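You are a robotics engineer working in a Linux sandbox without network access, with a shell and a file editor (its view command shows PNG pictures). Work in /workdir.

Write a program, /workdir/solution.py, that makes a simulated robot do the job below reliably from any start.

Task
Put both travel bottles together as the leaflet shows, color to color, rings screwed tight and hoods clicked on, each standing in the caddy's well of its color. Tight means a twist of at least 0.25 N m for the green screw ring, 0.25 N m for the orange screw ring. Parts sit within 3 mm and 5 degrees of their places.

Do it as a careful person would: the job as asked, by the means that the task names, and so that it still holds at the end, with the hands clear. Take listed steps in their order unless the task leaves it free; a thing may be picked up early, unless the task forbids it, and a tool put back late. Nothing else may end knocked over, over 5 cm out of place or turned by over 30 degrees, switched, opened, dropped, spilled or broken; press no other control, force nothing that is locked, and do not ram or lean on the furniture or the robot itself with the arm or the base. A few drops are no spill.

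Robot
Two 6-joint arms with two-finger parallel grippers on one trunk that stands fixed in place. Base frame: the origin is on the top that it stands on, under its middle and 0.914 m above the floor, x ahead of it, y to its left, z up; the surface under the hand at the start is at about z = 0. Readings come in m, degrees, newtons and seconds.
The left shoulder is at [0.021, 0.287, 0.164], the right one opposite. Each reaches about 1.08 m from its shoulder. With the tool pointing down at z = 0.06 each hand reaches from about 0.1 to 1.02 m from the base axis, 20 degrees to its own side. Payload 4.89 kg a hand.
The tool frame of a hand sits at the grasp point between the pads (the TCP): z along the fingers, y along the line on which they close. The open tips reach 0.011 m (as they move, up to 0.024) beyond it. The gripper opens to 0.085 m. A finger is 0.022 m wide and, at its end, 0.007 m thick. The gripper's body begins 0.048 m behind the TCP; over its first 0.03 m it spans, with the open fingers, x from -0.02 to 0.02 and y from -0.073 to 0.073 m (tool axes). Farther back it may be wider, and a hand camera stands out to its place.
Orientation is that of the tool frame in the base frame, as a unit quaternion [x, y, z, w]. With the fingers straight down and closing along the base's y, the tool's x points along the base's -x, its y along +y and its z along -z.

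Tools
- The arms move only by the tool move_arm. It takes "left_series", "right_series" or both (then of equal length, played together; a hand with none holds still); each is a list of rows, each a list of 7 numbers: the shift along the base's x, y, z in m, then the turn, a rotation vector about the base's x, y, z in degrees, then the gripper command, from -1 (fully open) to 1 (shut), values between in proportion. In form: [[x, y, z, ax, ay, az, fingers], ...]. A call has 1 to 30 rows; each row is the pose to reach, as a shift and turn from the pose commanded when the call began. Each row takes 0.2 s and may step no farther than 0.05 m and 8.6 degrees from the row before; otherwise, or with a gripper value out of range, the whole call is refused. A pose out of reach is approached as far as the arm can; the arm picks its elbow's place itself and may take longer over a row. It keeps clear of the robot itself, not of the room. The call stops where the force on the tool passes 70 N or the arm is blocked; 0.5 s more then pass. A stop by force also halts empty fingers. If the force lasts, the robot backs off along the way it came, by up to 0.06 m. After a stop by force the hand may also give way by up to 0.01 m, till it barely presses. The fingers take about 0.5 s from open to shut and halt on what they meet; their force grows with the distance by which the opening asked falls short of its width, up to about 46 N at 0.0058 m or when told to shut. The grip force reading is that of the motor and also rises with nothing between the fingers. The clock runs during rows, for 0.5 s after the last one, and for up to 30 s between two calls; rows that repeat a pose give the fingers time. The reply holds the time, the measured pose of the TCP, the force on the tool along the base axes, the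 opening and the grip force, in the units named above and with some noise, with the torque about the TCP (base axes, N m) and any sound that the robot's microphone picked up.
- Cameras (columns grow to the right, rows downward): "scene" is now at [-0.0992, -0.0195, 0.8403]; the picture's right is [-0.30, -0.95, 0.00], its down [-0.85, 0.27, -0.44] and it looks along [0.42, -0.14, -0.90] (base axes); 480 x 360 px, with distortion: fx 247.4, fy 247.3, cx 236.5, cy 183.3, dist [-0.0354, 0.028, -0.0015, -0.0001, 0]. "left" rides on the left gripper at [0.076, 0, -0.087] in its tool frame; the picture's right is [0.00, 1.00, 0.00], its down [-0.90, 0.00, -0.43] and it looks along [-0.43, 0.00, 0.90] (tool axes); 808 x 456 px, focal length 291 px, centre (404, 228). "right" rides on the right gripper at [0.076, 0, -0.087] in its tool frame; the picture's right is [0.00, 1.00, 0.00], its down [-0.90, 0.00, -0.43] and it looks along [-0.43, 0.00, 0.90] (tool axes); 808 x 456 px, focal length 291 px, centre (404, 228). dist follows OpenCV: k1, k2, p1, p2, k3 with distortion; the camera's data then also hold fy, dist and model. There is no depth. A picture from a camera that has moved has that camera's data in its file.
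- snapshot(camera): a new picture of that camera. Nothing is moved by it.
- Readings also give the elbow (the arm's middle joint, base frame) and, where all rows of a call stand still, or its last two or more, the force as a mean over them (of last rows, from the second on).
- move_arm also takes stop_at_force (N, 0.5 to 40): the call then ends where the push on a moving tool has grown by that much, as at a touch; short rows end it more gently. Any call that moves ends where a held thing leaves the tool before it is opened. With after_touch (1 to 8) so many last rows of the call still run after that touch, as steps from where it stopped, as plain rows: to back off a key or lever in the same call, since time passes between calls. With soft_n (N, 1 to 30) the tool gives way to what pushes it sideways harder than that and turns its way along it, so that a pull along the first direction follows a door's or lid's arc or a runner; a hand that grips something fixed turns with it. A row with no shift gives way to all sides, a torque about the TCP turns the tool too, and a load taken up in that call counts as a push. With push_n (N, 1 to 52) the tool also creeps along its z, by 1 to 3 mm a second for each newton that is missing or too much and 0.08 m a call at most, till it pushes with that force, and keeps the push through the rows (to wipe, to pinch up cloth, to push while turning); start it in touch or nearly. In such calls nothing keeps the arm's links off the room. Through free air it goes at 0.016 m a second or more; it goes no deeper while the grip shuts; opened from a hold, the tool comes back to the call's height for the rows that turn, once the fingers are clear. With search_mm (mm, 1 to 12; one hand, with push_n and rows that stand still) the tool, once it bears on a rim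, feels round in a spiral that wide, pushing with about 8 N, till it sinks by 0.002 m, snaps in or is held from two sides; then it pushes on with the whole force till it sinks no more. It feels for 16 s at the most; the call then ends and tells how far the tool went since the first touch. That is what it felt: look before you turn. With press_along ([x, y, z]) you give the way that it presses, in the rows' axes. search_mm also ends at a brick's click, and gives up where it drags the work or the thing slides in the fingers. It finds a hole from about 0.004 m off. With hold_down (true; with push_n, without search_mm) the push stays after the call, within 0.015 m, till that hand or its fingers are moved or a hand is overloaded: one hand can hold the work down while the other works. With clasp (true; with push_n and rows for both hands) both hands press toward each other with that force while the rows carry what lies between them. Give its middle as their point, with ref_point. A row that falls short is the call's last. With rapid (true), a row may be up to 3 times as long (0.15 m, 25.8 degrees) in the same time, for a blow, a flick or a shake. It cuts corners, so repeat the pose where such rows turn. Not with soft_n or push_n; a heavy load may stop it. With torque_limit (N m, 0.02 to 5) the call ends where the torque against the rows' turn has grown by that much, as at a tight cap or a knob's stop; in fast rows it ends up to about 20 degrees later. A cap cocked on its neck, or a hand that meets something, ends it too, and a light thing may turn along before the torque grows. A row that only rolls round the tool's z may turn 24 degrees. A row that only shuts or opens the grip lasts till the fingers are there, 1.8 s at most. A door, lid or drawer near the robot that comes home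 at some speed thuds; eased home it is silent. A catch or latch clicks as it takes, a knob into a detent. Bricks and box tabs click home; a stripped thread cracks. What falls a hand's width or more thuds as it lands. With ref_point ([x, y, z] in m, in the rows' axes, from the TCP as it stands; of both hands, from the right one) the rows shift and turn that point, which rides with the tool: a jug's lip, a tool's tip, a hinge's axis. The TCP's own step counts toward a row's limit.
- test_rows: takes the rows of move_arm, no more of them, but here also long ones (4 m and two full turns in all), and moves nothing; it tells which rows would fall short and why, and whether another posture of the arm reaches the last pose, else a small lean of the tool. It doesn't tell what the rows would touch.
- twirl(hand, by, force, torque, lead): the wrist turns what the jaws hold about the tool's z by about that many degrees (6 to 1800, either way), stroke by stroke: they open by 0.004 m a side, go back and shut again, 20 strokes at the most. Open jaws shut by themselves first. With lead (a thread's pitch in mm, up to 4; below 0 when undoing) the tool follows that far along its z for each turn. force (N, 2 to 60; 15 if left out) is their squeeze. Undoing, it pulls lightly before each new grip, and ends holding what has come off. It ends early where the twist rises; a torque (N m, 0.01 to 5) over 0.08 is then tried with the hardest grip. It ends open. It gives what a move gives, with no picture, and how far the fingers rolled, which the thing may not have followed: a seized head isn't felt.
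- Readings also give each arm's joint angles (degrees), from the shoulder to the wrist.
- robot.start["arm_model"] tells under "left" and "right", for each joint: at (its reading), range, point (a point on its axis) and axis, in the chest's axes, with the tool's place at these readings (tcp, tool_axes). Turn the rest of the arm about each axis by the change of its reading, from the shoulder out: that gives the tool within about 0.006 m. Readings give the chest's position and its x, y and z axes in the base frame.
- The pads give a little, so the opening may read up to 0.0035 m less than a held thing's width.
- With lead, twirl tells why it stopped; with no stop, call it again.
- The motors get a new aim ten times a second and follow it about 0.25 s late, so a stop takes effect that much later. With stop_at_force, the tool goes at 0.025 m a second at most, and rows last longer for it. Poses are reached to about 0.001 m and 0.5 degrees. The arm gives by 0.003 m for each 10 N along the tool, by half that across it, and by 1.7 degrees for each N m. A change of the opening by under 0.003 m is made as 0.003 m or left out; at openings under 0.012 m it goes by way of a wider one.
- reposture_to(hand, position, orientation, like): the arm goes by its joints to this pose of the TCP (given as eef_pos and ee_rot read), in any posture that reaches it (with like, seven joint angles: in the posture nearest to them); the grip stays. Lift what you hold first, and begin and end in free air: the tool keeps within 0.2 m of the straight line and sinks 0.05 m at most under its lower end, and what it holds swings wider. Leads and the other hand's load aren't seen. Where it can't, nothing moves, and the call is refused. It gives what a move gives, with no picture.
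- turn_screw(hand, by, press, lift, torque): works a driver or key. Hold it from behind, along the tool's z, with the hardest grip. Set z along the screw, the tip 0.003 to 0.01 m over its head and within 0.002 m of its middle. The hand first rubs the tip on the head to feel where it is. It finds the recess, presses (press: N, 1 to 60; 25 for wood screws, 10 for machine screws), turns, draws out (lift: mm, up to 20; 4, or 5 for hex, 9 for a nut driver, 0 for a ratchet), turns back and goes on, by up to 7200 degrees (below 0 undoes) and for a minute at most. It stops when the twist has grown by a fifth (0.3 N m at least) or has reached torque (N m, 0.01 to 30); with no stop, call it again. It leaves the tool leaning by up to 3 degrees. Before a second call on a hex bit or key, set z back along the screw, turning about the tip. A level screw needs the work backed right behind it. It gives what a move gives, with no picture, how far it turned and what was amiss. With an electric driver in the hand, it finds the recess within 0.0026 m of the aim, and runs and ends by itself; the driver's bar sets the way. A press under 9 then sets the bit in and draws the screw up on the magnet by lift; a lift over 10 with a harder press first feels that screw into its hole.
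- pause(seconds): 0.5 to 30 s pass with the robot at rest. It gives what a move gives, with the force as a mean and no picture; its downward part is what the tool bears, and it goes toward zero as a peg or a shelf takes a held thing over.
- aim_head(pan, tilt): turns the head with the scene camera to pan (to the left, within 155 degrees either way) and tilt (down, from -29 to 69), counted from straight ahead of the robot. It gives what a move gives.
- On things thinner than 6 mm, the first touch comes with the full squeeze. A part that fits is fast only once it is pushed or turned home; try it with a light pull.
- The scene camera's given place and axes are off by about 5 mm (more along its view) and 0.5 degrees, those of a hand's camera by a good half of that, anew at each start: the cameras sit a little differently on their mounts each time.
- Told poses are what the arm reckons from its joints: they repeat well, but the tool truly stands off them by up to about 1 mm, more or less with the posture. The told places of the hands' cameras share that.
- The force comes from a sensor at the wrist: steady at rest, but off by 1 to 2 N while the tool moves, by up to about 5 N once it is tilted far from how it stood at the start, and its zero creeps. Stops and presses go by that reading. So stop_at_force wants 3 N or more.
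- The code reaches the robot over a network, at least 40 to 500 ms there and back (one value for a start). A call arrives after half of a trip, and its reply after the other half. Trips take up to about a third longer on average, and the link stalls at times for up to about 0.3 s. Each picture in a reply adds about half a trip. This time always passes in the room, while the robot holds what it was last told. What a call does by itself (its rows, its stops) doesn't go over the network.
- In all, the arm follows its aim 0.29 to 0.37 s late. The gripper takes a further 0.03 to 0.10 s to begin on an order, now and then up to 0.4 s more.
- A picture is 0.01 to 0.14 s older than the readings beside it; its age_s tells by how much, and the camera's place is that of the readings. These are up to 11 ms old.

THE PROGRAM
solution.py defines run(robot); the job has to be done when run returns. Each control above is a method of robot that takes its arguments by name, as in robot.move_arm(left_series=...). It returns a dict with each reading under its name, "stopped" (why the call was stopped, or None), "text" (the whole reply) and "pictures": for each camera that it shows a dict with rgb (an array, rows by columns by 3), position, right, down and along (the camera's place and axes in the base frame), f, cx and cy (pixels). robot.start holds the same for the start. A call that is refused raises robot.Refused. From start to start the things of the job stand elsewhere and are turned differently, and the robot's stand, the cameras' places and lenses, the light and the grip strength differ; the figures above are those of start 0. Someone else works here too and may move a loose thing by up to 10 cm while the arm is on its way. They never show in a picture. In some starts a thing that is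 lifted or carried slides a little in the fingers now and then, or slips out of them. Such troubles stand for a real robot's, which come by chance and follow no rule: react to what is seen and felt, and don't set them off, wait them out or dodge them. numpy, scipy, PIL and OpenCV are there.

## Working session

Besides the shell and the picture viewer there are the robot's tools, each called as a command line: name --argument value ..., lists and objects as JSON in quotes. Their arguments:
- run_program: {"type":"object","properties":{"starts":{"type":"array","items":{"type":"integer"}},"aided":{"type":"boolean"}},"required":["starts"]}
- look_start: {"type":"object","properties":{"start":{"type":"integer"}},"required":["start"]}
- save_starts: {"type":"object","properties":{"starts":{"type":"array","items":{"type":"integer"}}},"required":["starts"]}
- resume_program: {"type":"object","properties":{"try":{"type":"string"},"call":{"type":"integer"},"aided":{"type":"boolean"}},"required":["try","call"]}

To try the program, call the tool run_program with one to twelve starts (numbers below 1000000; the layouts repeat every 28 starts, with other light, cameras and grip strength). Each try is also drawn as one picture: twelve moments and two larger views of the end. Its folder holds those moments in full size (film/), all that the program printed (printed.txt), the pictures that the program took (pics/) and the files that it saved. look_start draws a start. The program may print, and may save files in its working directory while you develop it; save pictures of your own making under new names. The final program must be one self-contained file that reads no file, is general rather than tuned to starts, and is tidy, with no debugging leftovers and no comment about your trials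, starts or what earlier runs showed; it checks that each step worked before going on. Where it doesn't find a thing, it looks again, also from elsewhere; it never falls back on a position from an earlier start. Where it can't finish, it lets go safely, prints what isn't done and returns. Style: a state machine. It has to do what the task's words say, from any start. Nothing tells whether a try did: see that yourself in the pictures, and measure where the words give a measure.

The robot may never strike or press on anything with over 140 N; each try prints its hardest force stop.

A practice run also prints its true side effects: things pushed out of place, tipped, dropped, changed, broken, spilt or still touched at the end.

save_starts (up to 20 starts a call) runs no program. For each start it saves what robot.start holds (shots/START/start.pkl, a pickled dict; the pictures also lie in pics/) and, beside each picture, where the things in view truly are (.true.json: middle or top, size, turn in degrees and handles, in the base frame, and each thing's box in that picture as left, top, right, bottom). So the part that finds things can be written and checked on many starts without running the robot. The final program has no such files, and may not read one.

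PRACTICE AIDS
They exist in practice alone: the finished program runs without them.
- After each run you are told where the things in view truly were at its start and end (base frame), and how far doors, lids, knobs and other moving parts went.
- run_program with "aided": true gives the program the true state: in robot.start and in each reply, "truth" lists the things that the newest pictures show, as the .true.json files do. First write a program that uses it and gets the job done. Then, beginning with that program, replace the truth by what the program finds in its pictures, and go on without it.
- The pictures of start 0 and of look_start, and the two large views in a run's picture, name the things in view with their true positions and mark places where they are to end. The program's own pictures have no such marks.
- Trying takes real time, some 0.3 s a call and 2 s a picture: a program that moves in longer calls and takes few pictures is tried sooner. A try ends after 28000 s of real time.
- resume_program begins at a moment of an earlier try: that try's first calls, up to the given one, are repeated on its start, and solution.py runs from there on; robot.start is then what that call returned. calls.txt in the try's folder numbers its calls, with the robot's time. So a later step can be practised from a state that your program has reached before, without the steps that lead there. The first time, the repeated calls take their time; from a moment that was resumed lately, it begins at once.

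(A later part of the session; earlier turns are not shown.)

View /workdir/tmp/m.png

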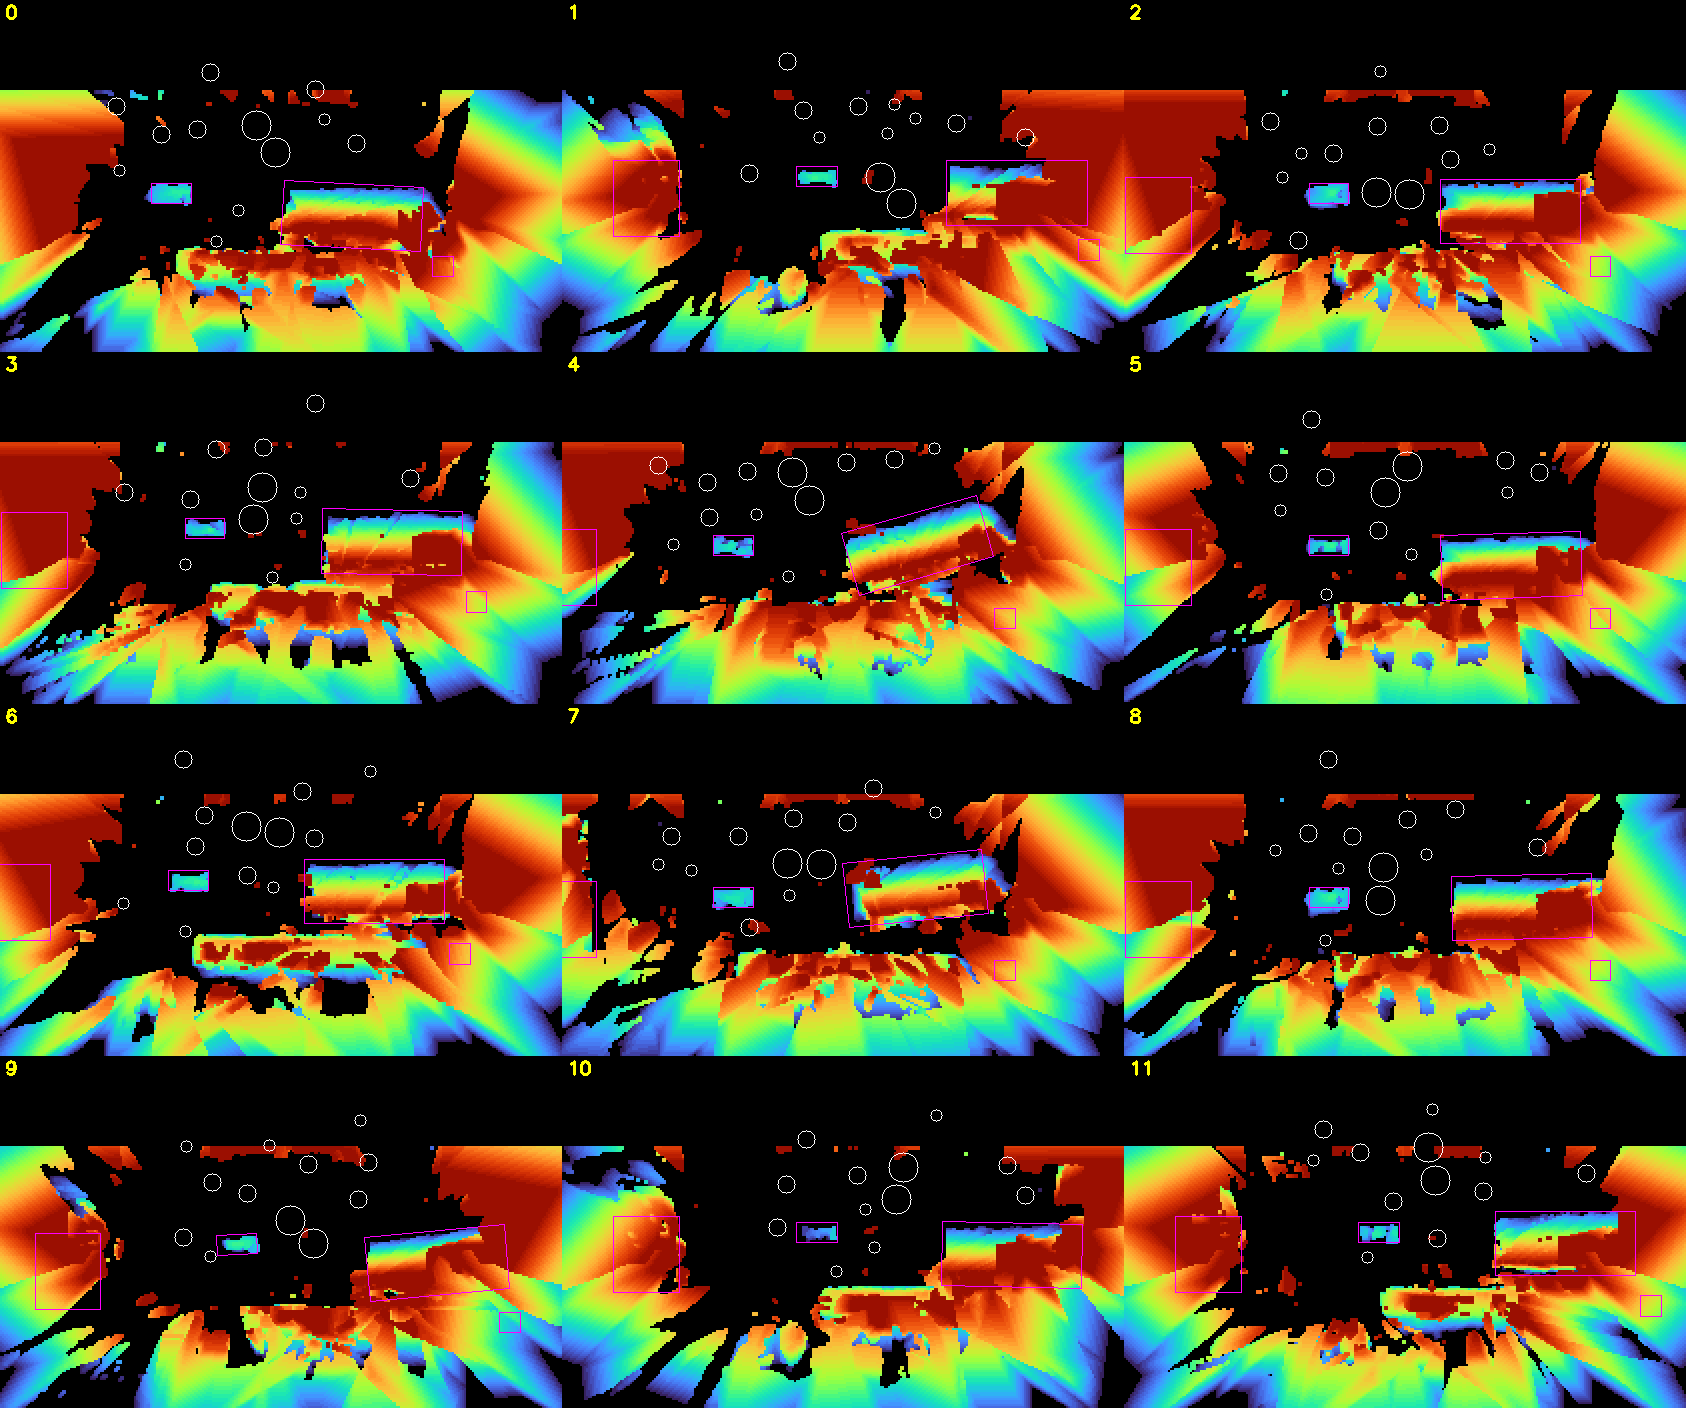

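```bash
cd /workdir; ls; ls dev dev/src; wc -l dev/src/*; cat dev/src/00_head.py dev/src/10_arm.py
```

```text
dev
pics
runs
shots
solution.py
start0
tmp
dev:
__pycache__
build.py
kin.py
lib.py
main.py
mont.py
off.py
rect.py
smont.py
src
tail_survey.py

dev/src:
00_head.py
10_arm.py
15_parts.py
20_picture.py
25_map.py
30_find.py
40_plan.py
   77 dev/src/00_head.py
  220 dev/src/10_arm.py
   67 dev/src/15_parts.py
  113 dev/src/20_picture.py
  107 dev/src/25_map.py
  234 dev/src/30_find.py
  122 dev/src/40_plan.py
  940 total
"""Assembles two travel bottles in their caddy: bottles, vents, teats, screw rings, hoods.

The hand cameras survey the counter, calibrate themselves on its texture and map what
stands on it. A state machine then takes each part through look, grasp, carry, seat and
check, and goes back to an earlier state whenever a check fails.
"""
import itertools
from dataclasses import dataclass, field

import cv2
import numpy as np
from scipy import ndimage
from scipy.optimize import least_squares
from scipy.spatial.transform import Rotation

UP = np.array([0.0, 0.0, 1.0])
HANDS = ("left", "right")
OTHER = {"left": "right", "right": "left"}


class Trouble(Exception):
    """A step did not go as planned."""


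# ---------------------------------------------------------------- poses (4 x 4 matrices)

def unit(v):
    return v / np.maximum(np.linalg.norm(v, axis=-1, keepdims=True), 1e-12)


def make_pose(position=(0, 0, 0), turn=(0, 0, 0)):
    pose = np.eye(4)
    pose[:3, :3] = Rotation.from_rotvec(turn).as_matrix()
    pose[:3, 3] = position
    return pose


def shifted(pose, shift):
    pose = pose.copy()
    pose[..., :3, 3] += shift
    return pose


def transform(pose, points):
    return points @ pose[:3, :3].T + pose[:3, 3]


def spun(degrees):
    return make_pose(turn=np.radians(degrees) * UP)


def tool_pose(position, yaw, lean=0.0):
    """Fingers down, leaning toward the heading `yaw`; the camera is on the other side."""
    return shifted(spun(yaw) @ make_pose(turn=(0, np.radians(180 - lean), 0)), position)


def between(a, b, step=0.005):
    """Poses along the straight way from a to b."""
    shift = b[:3, 3] - a[:3, 3]
    turn = Rotation.from_matrix(b[:3, :3] @ a[:3, :3].T).as_rotvec()
    count = int(max(np.linalg.norm(shift) / step, np.linalg.norm(turn) / 0.03)) + 2
    shares = np.linspace(0, 1, count)[:, None]
    poses = shifted(np.tile(a, (count, 1, 1)), shares * shift)
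    poses[:, :3, :3] = Rotation.from_rotvec(shares * turn).as_matrix() @ a[:3, :3]
    return poses


def degrees_between(a, b):
    return np.degrees(np.arccos(np.clip(a @ b, -1, 1)))


CELL = 0.006
GRID_ORIGIN = np.array([-0.15, -0.84, 0.0])
GRID_SIZE = (176, 281, 56)
CEILING = 0.28


# ---------------------------------------------------------------- the robot's shape

MIRROR = {"right": np.array([1.0, 1.0, 1.0]), "left": np.array([1.0, -1.0, 1.0])}
SHOULDER = np.array([0.06, -0.42, 0.164])
UPPER_ARM, FOREARM, SIDE_STEP, WRIST, TOOL = 0.425, 0.392, 0.134, 0.1, 0.242
JOINT_MIN = np.array([-165.0, -90, 12, -60, 14, -171])
JOINT_MAX = np.array([165.0, 105, 161, 268, 166, 171])
OPEN = 0.085
CAMERA_MOUNT = make_pose((0.076, 0, -0.087), (0, -0.443, 0)) @ spun(90)


def finger_reach(opening):
    """How far the finger tips stand beyond the TCP."""
    return 0.023 - 0.012 * (opening / OPEN) ** 3


def arm_frames(hand, joints):
    """Joint centres and axes, and the tool's pose, for rows of six joint angles."""
    q = np.radians(np.atleast_2d(joints)).T[..., None]
    out = np.cos(q[0]) * [1, 0, 0] + np.sin(q[0]) * [0, 1, 0]
    side = np.cross(UP, out)
    bend, pitch = q[1] + q[2], q[1] + q[2] - q[3]
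    elbow = SHOULDER + UPPER_ARM * (np.sin(q[1]) * out + np.cos(q[1]) * UP)
    wrist = elbow + FOREARM * (np.sin(bend) * out + np.cos(bend) * UP)
    ahead = np.cos(pitch) * out - np.sin(pitch) * UP
    z = np.cos(q[4]) * side - np.sin(q[4]) * (np.cos(pitch) * UP + np.sin(pitch) * out)
    x = -np.cos(q[5]) * ahead - np.sin(q[5]) * np.cross(z, ahead)
    tcp = wrist + SIDE_STEP * side + WRIST * ahead + TOOL * z
    elbow, wrist, side, ahead, x, z, tcp = (
        v * MIRROR[hand] for v in (elbow, wrist, side, ahead, x, z, tcp))
    tool = np.tile(np.eye(4), (len(tcp), 1, 1))
    tool[:, :3] = np.stack([x, np.cross(z, x), z, tcp], axis=2)
    return elbow, wrist, side, ahead, tool


def forward(hand, joints):
    return arm_frames(hand, joints)[-1]


def inverse(hand, poses):
    """Elbow-up joint angles for tool poses; rows of NaN where they are out of reach."""
    poses = np.reshape(poses, (-1, 4, 4))
    x, z, tcp = (poses[:, :3, k] * MIRROR[hand] for k in (0, 2, 3))
    centre = tcp - TOOL * z - SHOULDER
    with np.errstate(invalid="ignore", divide="ignore"):
        pan = (np.arctan2(centre[:, 1], centre[:, 0])
               - np.arcsin(SIDE_STEP / np.hypot(centre[:, 0], centre[:, 1])))
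        out = np.stack([np.cos(pan), np.sin(pan), 0 * pan], axis=1)
        swing = np.arccos(np.sum(z * np.cross(UP, out), axis=1))
        pitch = np.arctan2(-np.sum(z * out, axis=1), -z[:, 2])
        ahead = np.cos(pitch)[:, None] * out - np.sin(pitch)[:, None] * UP
        wrist = centre - WRIST * ahead
        far, high = np.sum(wrist * out, axis=1), wrist[:, 2]
        bend = np.arccos((far ** 2 + high ** 2 - UPPER_ARM ** 2 - FOREARM ** 2)
                         / (2 * UPPER_ARM * FOREARM))
    lift = np.arctan2(far, high) - np.arctan2(FOREARM * np.sin(bend),
                                              UPPER_ARM + FOREARM * np.cos(bend))
    roll = np.arctan2(-np.sum(x * np.cross(z, ahead), axis=1), -np.sum(x * ahead, axis=1))
    joints = np.degrees(np.stack([pan, lift, bend, lift + bend - pitch, swing, roll], axis=1))
    middle = (JOINT_MIN + JOINT_MAX) / 2
    joints = (joints - middle + 180) % 360 - 180 + middle
    joints[~np.all((joints > JOINT_MIN) & (joints < JOINT_MAX), axis=1)] = np.nan
    return joints


def hand_balls(opening):
    """Balls (x, y, z, radius) in the tool frame that fill the gripper and its camera."""
    pad, tip = opening / 2, finger_reach(opening)
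    finger = [(x, pad + 0.004, tip - back, 0.005) for x in (-0.006, 0.006)
              for back in (0.005, 0.014, 0.023)]
    finger += [(0, pad + 0.005, tip - 0.036, 0.011), (0, pad + 0.015, tip - 0.052, 0.013),
               (0, 0.7 * pad + 0.028, -0.056, 0.016), (0, 0.35 * pad + 0.044, -0.08, 0.016)]
    balls = [(x, sign * y, z, r) for sign in (1, -1) for x, y, z, r in finger]
    balls += [(0, 0, -0.095, 0.038), (0, 0, -0.13, 0.04), (0, 0, -0.162, 0.04),
              (0.05, 0, -0.105, 0.02), (0.08, 0, -0.1, 0.023)]
    return np.array(balls)


# Links from the foot to the flange: radius and number of balls.
LINKS = {"foot": (0.062, 4), "shoulder": (0.06, 5), "upper": (0.05, 10), "elbow": (0.055, 3),
         "fore": (0.039, 11), "wrist1": (0.04, 4), "wrist2": (0.04, 4), "wrist3": (0.04, 3)}
BALL_LINK = np.array([name for name, (_, count) in LINKS.items() for _ in range(count)]
                     + ["hand"] * len(hand_balls(OPEN)))


def arm_balls(hand, joints, opening):
    """Centres (postures x balls x 3) and radii of the balls that fill an arm."""
    elbow, wrist, side, ahead, tool = arm_frames(hand, joints)
    shoulder = SHOULDER * MIRROR[hand] + 0 * side
    cross, z = wrist + SIDE_STEP * side, tool[:, :3, 2]
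    flange = cross + WRIST * ahead
    ends = [(shoulder - 0.15 * UP, shoulder + 0.02 * UP),
            (shoulder + 0.038 * side, shoulder + 0.158 * side),
            (shoulder + 0.138 * side, elbow + 0.138 * side),
            (elbow + 0.027 * side, elbow + 0.147 * side),
            (elbow + 0.007 * side, wrist + 0.007 * side),
            (wrist - 0.013 * side, wrist + 0.127 * side),
            (cross - 0.01 * ahead, cross + 0.11 * ahead),
            (flange - 0.02 * z, flange + 0.06 * z)]
    gripper = hand_balls(opening)
    centres = [np.linspace(a, b, count, axis=1) for (a, b), (_, count) in zip(ends, LINKS.values())]
    centres.append(carried(tool, gripper[:, :3]))
    radii = [radius for radius, count in LINKS.values() for _ in range(count)]
    return np.concatenate(centres, axis=1), np.concatenate([radii, gripper[:, 3]])


def carried(poses, points):
    """Points of the tool frame in the base frame, for each of the tool's poses."""
    return points @ poses[:, :3, :3].transpose(0, 2, 1) + poses[:, None, :3, 3]


def ball_gaps(centres, radii, others, other_radii):
    """For each ball, the gap to the nearest of the others."""
    squares = ((centres ** 2).sum(-1)[..., None] + (others ** 2).sum(-1)[..., None, :]
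               - 2 * centres @ np.swapaxes(others, -1, -2))
    return (np.sqrt(np.maximum(squares, 0)) - other_radii).min(-1) - radii


# The trunk between the arms: its foot, the plate on that, the mast and the head.
TRUNK = np.concatenate([np.linspace(a, b, count) for a, b, count in (
    ((0, 0, 0, 0.05), (0, 0, 0.05, 0.05), 4),
    ((-0.09, 0, 0.095, 0.03), (0.062, 0, 0.095, 0.03), 8),
    ((-0.01, 0, 0.1, 0.028), (-0.155, 0, 0.68, 0.028), 24),
    ((-0.155, 0, 0.72, 0.05), (-0.13, 0, 0.86, 0.08), 3))])
SELF_MARGIN, TRUNK_MARGIN = 0.032, 0.012
SELF_PAIRS = [(np.isin(BALL_LINK, a), np.isin(BALL_LINK, b), margin) for a, b, margin in (
    (["hand"], ["foot", "shoulder", "upper"], SELF_MARGIN - 0.004),
    (["wrist1", "wrist2", "wrist3"], ["foot", "shoulder", "upper"], SELF_MARGIN + 0.005),
    (["hand"], ["fore"], SELF_MARGIN))]


def robot_gap(hand, centres, radii, other_arm):
    """Room to spare between an arm and the rest of the robot, for each posture."""
    moving = BALL_LINK != "foot"
    gaps = [ball_gaps(centres[:, a], radii[a], centres[:, b], radii[b]).min(1) - margin
            for a, b, margin in SELF_PAIRS]
    for others, other_radii, margin in ((TRUNK[:, :3], TRUNK[:, 3], TRUNK_MARGIN),
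                                        (*other_arm, SELF_MARGIN + 0.004)):
        gaps.append(ball_gaps(centres[:, moving], radii[moving], others, other_radii).min(1) - margin)
    return np.min(gaps, axis=0)


# ---------------------------------------------------------------- moving

class Body:
    """The robot's controls in terms of poses, with its latest readings."""

    def __init__(self, robot):
        self.robot = robot
        self.reading = robot.start
        self.aim = {hand: self.pose(hand) for hand in HANDS}
        self.asked = {hand: OPEN for hand in HANDS}

    def pose(self, hand):
        turn = Rotation.from_quat(self.reading[hand + "_ee_rot"]).as_rotvec()
        return make_pose(self.reading[hand + "_eef_pos"], turn)

    def joints(self, hand):
        return np.delete(self.reading[hand + "_joint angles"], 2).astype(float)

    def width(self, hand):
        return self.reading[hand + "_grip_width"]

    def force(self, hand):
        return np.array(self.reading[hand + "_ft_force"])

    def balls(self, hand):
        centres, radii = arm_balls(hand, self.joints(hand), min(self.width(hand), OPEN))
        return centres[0], radii

    def send(self, hand, rows, **options):
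        """Plays rows of shift and turn; tells whether they ran to their end."""
        fingers = float(np.clip(1 - 2 * self.asked[hand] / OPEN, -1, 1))
        series = [[*map(float, row), fingers] for row in rows]
        try:
            self.reading = self.robot.move_arm(**{hand + "_series": series}, **options)
        except self.robot.Refused as refusal:
            raise Trouble(f"the {hand} arm refused a move: {refusal}") from refusal
        aim = shifted(self.aim[hand], rows[-1][:3])
        aim[:3, :3] = Rotation.from_rotvec(rows[-1][3:], degrees=True).as_matrix() @ aim[:3, :3]
        now = self.pose(hand)
        error = now[:3, 3] - aim[:3, 3]
        twist = Rotation.from_matrix(now[:3, :3] @ aim[:3, :3].T).magnitude()
        arrived = not self.reading["stopped"]
        if arrived and np.linalg.norm(error) < 0.0025 and twist < 0.02:
            self.aim[hand] = shifted(aim, 0.25 * error)
        else:
            self.aim[hand] = now
        return arrived

    def follow(self, hand, poses, step=0.045, **options):
        """Leads the tool through closely spaced poses; tells whether it came to their end."""
        poses = np.concatenate([self.aim[hand][None], poses])
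        while len(poses) > 1:
            start = self.aim[hand]
            turns = Rotation.from_matrix(poses[:, :3, :3] @ start[:3, :3].T).as_rotvec(degrees=True)
            rows = np.hstack([poses[:, :3, 3] - start[:3, 3], turns])
            steps = np.diff(rows[1:], axis=0, prepend=np.zeros((1, 6)))
            effort = np.maximum(np.linalg.norm(steps[:, :3], axis=1) / step,
                                np.linalg.norm(steps[:, 3:], axis=1) / 8.0).cumsum()
            fits = (effort < 29) & (np.linalg.norm(turns[1:], axis=1) < 165)
            end = len(fits) if fits.all() else int(np.argmin(fits))
            marks = np.linspace(0, effort[end - 1], int(effort[end - 1]) + 2)[1:]
            way = np.vstack([np.zeros(6), rows[1:end + 1]])
            series = np.stack([np.interp(marks, [0, *effort[:end]], column) for column in way.T], axis=1)
            if not self.send(hand, series, **options):
                return False
            poses = poses[end:]
        return True

    def slide(self, hand, goal, **options):
        """Moves the tool straight to a pose."""
        return self.follow(hand, between(self.aim[hand], goal)[1:], **options)

    def grip(self, hand, opening):
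        self.asked[hand] = opening
        self.send(hand, np.zeros((2, 6)))
        return self.width(hand)
```

```bash
cd /workdir; cat dev/src/15_parts.py dev/src/20_picture.py dev/src/25_map.py
```

```text
# ---------------------------------------------------------------- the parts

@dataclass(eq=False)
class Shape:
    """A solid of revolution. Profiles list (radius, height) in mm from its foot up."""
    name: str
    pieces: list            # profiles of the convex pieces that show the part's colour
    bore: list = None       # the two ends of the passage through it
    radius: float = 0.0
    height: float = 0.0
    rests: tuple = (0,)     # tilts of the axis at which it can lie on the counter
    clear: list = None      # profile of a transparent body


WELL = Shape("well", [[(40, 6), (40, 38)]], bore=[(29.5, 6), (29.5, 38)], radius=0.045, height=0.038)
BOTTLE = Shape("bottle", [[(27.8, 44), (27.8, 75)]], radius=0.0275, height=0.105, rests=(0, 90),
               clear=[(27.5, 0), (27.5, 86), (20.7, 105)])
VENT = Shape("vent", [[(4, 0), (4, 52)], [(14, 51), (20.5, 60), (20.5, 62)], [(6, 62), (6, 73)]],
             radius=0.0205, height=0.073, rests=(0, 79, 143))
TEAT = Shape("teat", [[(20.5, 0), (20.5, 2.5)], [(15.5, 2.5), (15, 14), (12, 21), (6, 26)], [(5.5, 26), (5, 36), (3, 40)]],
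             radius=0.0205, height=0.040, rests=(0, 113))
RING = Shape("ring", [[(28.5, 0), (28.5, 5)], [(25, 5), (25, 19)]], bore=[(22, 0), (17, 19)],
             radius=0.0285, height=0.019, rests=(0, 180, 104))
HOOD = Shape("hood", [[(29, 0), (28, 28), (24, 44), (14, 56)]], radius=0.0295, height=0.056, rests=(0, 90, 180))


def circles(profile):
    """Points round each circle of a profile, in m."""
    angles = np.linspace(0, 2 * np.pi, 48, endpoint=False)
    radius, height = np.array(profile, float).T[..., None] / 1000
    return np.stack([radius * np.cos(angles), radius * np.sin(angles), height + 0 * angles], axis=-1)


@dataclass(eq=False)
class Thing:
    shape: Shape
    colour: str
    pose: np.ndarray = None     # of its foot, with z along its axis; None until it is seen

    def __str__(self):
        return f"{self.colour} {self.shape.name}"

    @property
    def centre(self):
        return transform(self.pose, UP * self.shape.height / 2)

    @property
    def tilt(self):
        return degrees_between(self.pose[:3, 2], UP)

    def distance(self, points):
        """Distance of points from the cylinder that encloses the thing."""
        offset = points - self.centre
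        along = offset @ self.pose[:3, 2]
        across = np.sqrt(np.maximum((offset ** 2).sum(-1) - along ** 2, 0)) - self.shape.radius
        along = np.abs(along) - self.shape.height / 2
        return np.hypot(np.maximum(along, 0), np.maximum(across, 0)) + np.minimum(np.maximum(along, across), 0)


def resting(shape, place, tilt=0, heading=0):
    """The pose of a part that lies on the counter with its centre over a place."""
    pose = spun(heading) @ make_pose(turn=(0, np.radians(tilt), 0))
    lowest = transform(pose, circles(shape.clear or sum(shape.pieces, [])))[..., 2].min()
    middle = transform(pose, UP * shape.height / 2)
    return shifted(pose, [place[0] - middle[0], place[1] - middle[1], -lowest if tilt else 0])


# ---------------------------------------------------------------- pictures

COUNTER_COLOUR = np.array([140.0, 116.0, 90.0])


@dataclass
class Camera:
    """What the survey has taught about a hand camera."""
    mount: np.ndarray = field(default_factory=make_pose)
    gain: np.ndarray = field(default_factory=lambda: np.ones(3))


def draw(canvas, polygon, value):
    cv2.fillConvexPoly(canvas, np.round(np.clip(polygon, -4000, 4000) * 16).astype(np.int32), value, shift=4)


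def hull(pixels):
    """Indices of the corners of the convex hull, clockwise in the picture."""
    return cv2.convexHull(pixels.astype(np.float32), returnPoints=False).ravel()


class Picture:
    """A hand camera's picture, with the robot's own outline in it."""

    def __init__(self, hand, shot, body, camera):
        self.hand, self.camera = hand, camera
        self.rgb = np.asarray(shot["rgb"])
        self.size = self.rgb.shape[1::-1]
        self.lens = np.array([[shot["f"], 0, shot["cx"] - 0.5],
                              [0, shot["f"], shot["cy"] - 0.5], [0, 0, 1]])
        self.told = make_pose(shot["position"])
        axes = np.column_stack([shot["right"], shot["down"], shot["along"]])
        self.told[:3, :3] = Rotation.from_matrix(axes).as_matrix()
        self.tool = body.pose(hand)
        self.opening = body.width(hand)
        self.robot = np.vstack([TRUNK, np.column_stack(body.balls(OTHER[hand])),
                                np.column_stack(body.balls(hand))[:np.argmax(BALL_LINK == "wrist1")]])

    @property
    def pose(self):
        return self.told @ self.camera.mount

    def develop(self):
        """Balances the colours, and works out where the parts' colours and the robot show."""
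        gain = self.camera.gain
        self.colours = np.minimum(self.rgb * gain, 255 * gain.min()).astype(np.float32)
        smooth = cv2.GaussianBlur(self.colours, (0, 0), 0.7)
        light = smooth.max(2)
        red, green, blue = (smooth / (np.minimum(light, 125)[..., None] + 10)).transpose(2, 0, 1)
        tint = np.maximum(np.abs(red - blue), 1.3 * np.abs(2 * green - red - blue))
        tones = {"green": (np.minimum(green - red, green - blue) - 0.08) / 0.22,
                 "orange": np.minimum((red - green - 0.25) / 0.15, (red - blue - 0.5) / 0.27),
                 "blue": np.minimum((blue - red - 0.15) / 0.25, (blue - green) / 0.1),
                 "grey": np.minimum((0.31 - tint) / 0.16, (light - 38) / 16)}
        self.tones = {name: np.clip(255 * tone, 0, 255).astype(np.uint8) for name, tone in tones.items()}
        self.robot_depth = np.full(self.rgb.shape[:2], 9.0, np.float32)
        pixels, depths = self.project(self.robot[:, :3])
        rim = circles([(1000, 0)])[0, ::3]
        for k in np.argsort(-depths):
            if depths[k] > 1.5 * self.robot[k, 3]:
                facing = Rotation.align_vectors([self.robot[k, :3] - self.pose[:3, 3]], [UP])[0]
                edge = self.robot[k, :3] + facing.apply(rim) * (self.robot[k, 3] + 0.004)
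                draw(self.robot_depth, self.project(edge)[0], depths[k])
        pad, tip = self.opening / 2, finger_reach(self.opening)
        blocks = [(0.012, [(y, z) for y in (pad - 0.0015, pad + 0.009) for z in (tip - 0.001, tip - 0.04)]),
                  (0.016, [(pad - 0.002, tip - 0.036), (pad + 0.02, tip - 0.034), (0.7 * pad + 0.048, -0.05),
                           (0.01, -0.062), (0.07, -0.07)]),
                  (0.018, [(0.0, -0.054), (0.03, -0.052), (0.0, -0.07), (0.03, -0.07)])]
        for (half, corners), side in itertools.product(blocks, (1, -1)):
            points = np.array([(x, side * y, z) for y, z in corners for x in (-half, half)])
            pixels = self.project(transform(self.tool, points))[0]
            draw(self.robot_depth, pixels[hull(pixels)], 0.0)
        return self

    def project(self, points):
        """Pixels and depths of points."""
        pose = self.pose
        seen = (points - pose[:3, 3]) @ pose[:3, :3] @ self.lens.T
        return seen[..., :2] / np.maximum(seen[..., 2:], 1e-4), seen[..., 2]

    def cast(self, pixels, height=0.0):
        """Where the rays through pixels meet a level plane."""
        pose = self.pose
        rays = ((pixels - self.lens[:2, 2]) / self.lens[0, 0]) @ pose[:3, :2].T + pose[:3, 2]
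        return pose[:3, 3] + rays * (height - pose[2, 3]) / np.minimum(rays[..., 2:], -1e-3)

    def sample(self, image, pixels):
        """The image's values at pixels; zero outside it."""
        flat = np.clip(pixels, -9, 9999).astype(np.float32).reshape(-1, pixels.shape[-2], 2)
        values = cv2.remap(image, flat, None, cv2.INTER_LINEAR)
        return values.reshape(pixels.shape[:-1] + image.shape[2:])

    def plane(self, height, cell):
        """The homography from the cells of a level grid to pixels."""
        to_camera = np.linalg.inv(self.pose)[:3]
        grid = np.array([[0, cell, GRID_ORIGIN[0]], [cell, 0, GRID_ORIGIN[1]], [0, 0, height], [0, 0, 1]])
        return self.lens @ to_camera @ grid

    def depths(self, height, cell):
        """How far in front of the camera the cells of a level grid lie."""
        rows, columns = (np.arange(round(n * CELL / cell), dtype=np.float32) for n in GRID_SIZE[:2])
        per_column, per_row, first = self.plane(height, cell)[2].astype(np.float32)
        return np.add.outer(per_row * rows, per_column * columns) + first

    def flatten(self, image, height, cell):
        """The image as it falls on a level grid; rows run along x, columns along y."""
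        depths = self.depths(height, cell)
        flat = cv2.warpPerspective(image, self.plane(height, cell), depths.shape[::-1],
                                   flags=cv2.INTER_LINEAR | cv2.WARP_INVERSE_MAP)
        flat[depths < 0.02] = 0
        return flat


# ---------------------------------------------------------------- calibration and the map

GRAIN = 0.002


def grain(picture):
    """The counter's fine texture as seen from above, evened out in contrast."""
    grey = cv2.cvtColor(picture.rgb, cv2.COLOR_RGB2GRAY).astype(np.float32)
    flat = np.log(picture.flatten(grey, 0.0, GRAIN) + 20)
    detail = cv2.GaussianBlur(flat, (0, 0), 0.8) - cv2.GaussianBlur(flat, (0, 0), 2.5)
    detail /= np.sqrt(cv2.GaussianBlur(detail ** 2, (0, 0), 3) + 0.008 ** 2)
    inside = np.zeros(grey.shape, np.float32)
    inside[4:-4, 4:-4] = 1
    return np.tanh(detail) * picture.flatten(inside, 0.0, GRAIN)


def likeness(a, b, spread):
    """Local correlation of two textures."""
    def mean(image):
        return cv2.GaussianBlur(image, (0, 0), spread)
    return mean(a * b) / np.sqrt((mean(a * a) + 0.03) * (mean(b * b) + 0.03))


def apart(pictures):
    """Index pairs of pictures that were taken from different places."""
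    return [(i, j) for i, j in itertools.combinations(range(len(pictures)), 2)
            if np.linalg.norm(pictures[i].told[:3, 3] - pictures[j].told[:3, 3]) > 0.08]


# Edges of an open finger's pad that the camera sees against the background (tool frame).
PAD_EDGES = np.array([((0.011, 0.0440, 0.0080), (0.011, 0.0475, 0.0080)),
                      ((0.007, 0.0414, 0.0080), (-0.006, 0.0414, 0.0080)),
                      ((-0.0097, 0.0422, 0.003), (-0.0097, 0.0422, -0.013))])


def pad_marks(pictures):
    """For each pad edge: its middle, and a pixel and the normal of the line that it is seen on."""
    grey = np.mean([picture.rgb for picture in pictures], axis=(0, 3)).astype(np.float32)
    picture, steps, marks = pictures[-1], np.arange(-10, 10, 0.1), []
    for side in ([1, 1, 1], [1, -1, 1]):
        inner = picture.project(transform(picture.tool, np.array([0.002, 0.045, -0.005]) * side))[0]
        for ends in PAD_EDGES * side:
            points = transform(picture.tool, np.linspace(*ends, 7))
            pixels = picture.project(points)[0]
            normal = unit(pixels[-1] - pixels[0])[::-1] * [-1, 1]
            normal *= np.sign(normal @ (pixels[0] - inner))
            across = picture.sample(grey, pixels[:, None] + steps[:, None] * normal).mean(0)
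            step = steps[ndimage.gaussian_filter1d(across, 8, order=1).argmax()]
            marks.append((picture, points[3], pixels[3] + step * normal, normal))
    return marks


def calibrate(pictures, cameras):
    """Corrects the cameras' mounts by the counter's texture and by the open fingers' pads."""
    marks = []
    for levels in (1, 0):
        textures = [(128 + 120 * grain(picture)).astype(np.uint8) for picture in pictures]
        spots = np.mgrid[10:textures[0].shape[1] - 10:22, 10:textures[0].shape[0] - 10:22]
        spots = spots.reshape(2, -1).T.astype(np.float32)
        lively = [cv2.blur(cv2.absdiff(t, 128), (21, 21))[tuple(spots.astype(int).T[::-1])] > 50
                  for t in textures]
        matches = []
        for i, j in apart(pictures):
            here = spots[lively[i] & lively[j]]
            if len(here) < 10:
                continue
            there, found, error = cv2.calcOpticalFlowPyrLK(
                textures[i], textures[j], here, None, winSize=(21, 21), maxLevel=levels)
            good = (found[:, 0] > 0) & (error[:, 0] < 36) & (np.abs(there - here).max(1) < 8)
            if good.sum() >= 5:
                matches.append([(k, cv2.perspectiveTransform(
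                    cells[good][None].astype(float), pictures[k].plane(0.0, GRAIN))[0])
                    for k, cells in ((i, here), (j, there))])
        if sum(len(match[0][1]) for match in matches) < 200:
            raise Trouble("the counter shows too little texture to calibrate the cameras")

        def misfit(values):
            for hand, v in zip(HANDS, values.reshape(2, 6)):
                cameras[hand].mount = make_pose(v[:3] / 1000, v[3:] / 500)
            counter = [(pictures[i].cast(a) - pictures[j].cast(b))[:, :2].ravel()
                       for (i, a), (j, b) in matches]
            pads = [(picture.project(point)[0] - pixel) @ normal for picture, point, pixel, normal in marks]
            return np.concatenate([1000 * np.concatenate(counter), np.repeat(pads, 400), 0.1 * values])

        misfit(least_squares(misfit, np.zeros(12), loss="soft_l1").x)
        marks = [mark for hand in HANDS for mark in pad_marks([p for p in pictures if p.hand == hand])]


def bare_counter(pictures):
    """For each picture, the cells in which it sees the same texture as two others do."""
    textures = [grain(picture) for picture in pictures]
    votes = np.zeros((len(pictures), *textures[0].shape), np.uint8)
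    for i, j in apart(pictures):
        alike = likeness(textures[i], textures[j], 3.0) > 0.62
        votes[[i, j]] += alike
    disc = cv2.getStructuringElement(cv2.MORPH_ELLIPSE, (7, 7))
    return [cv2.morphologyEx((vote >= 2).astype(np.uint8), cv2.MORPH_OPEN, disc) for vote in votes]


def balance(pictures, counter, cameras):
    """Sets each camera's gain by the colour in which it sees the counter."""
    for hand in HANDS:
        seen = [picture.flatten(picture.rgb, 0.0, GRAIN)[bare > 0]
                for picture, bare in zip(pictures, counter) if picture.hand == hand]
        cameras[hand].gain = COUNTER_COLOUR / np.median(np.vstack(seen), axis=0)
```

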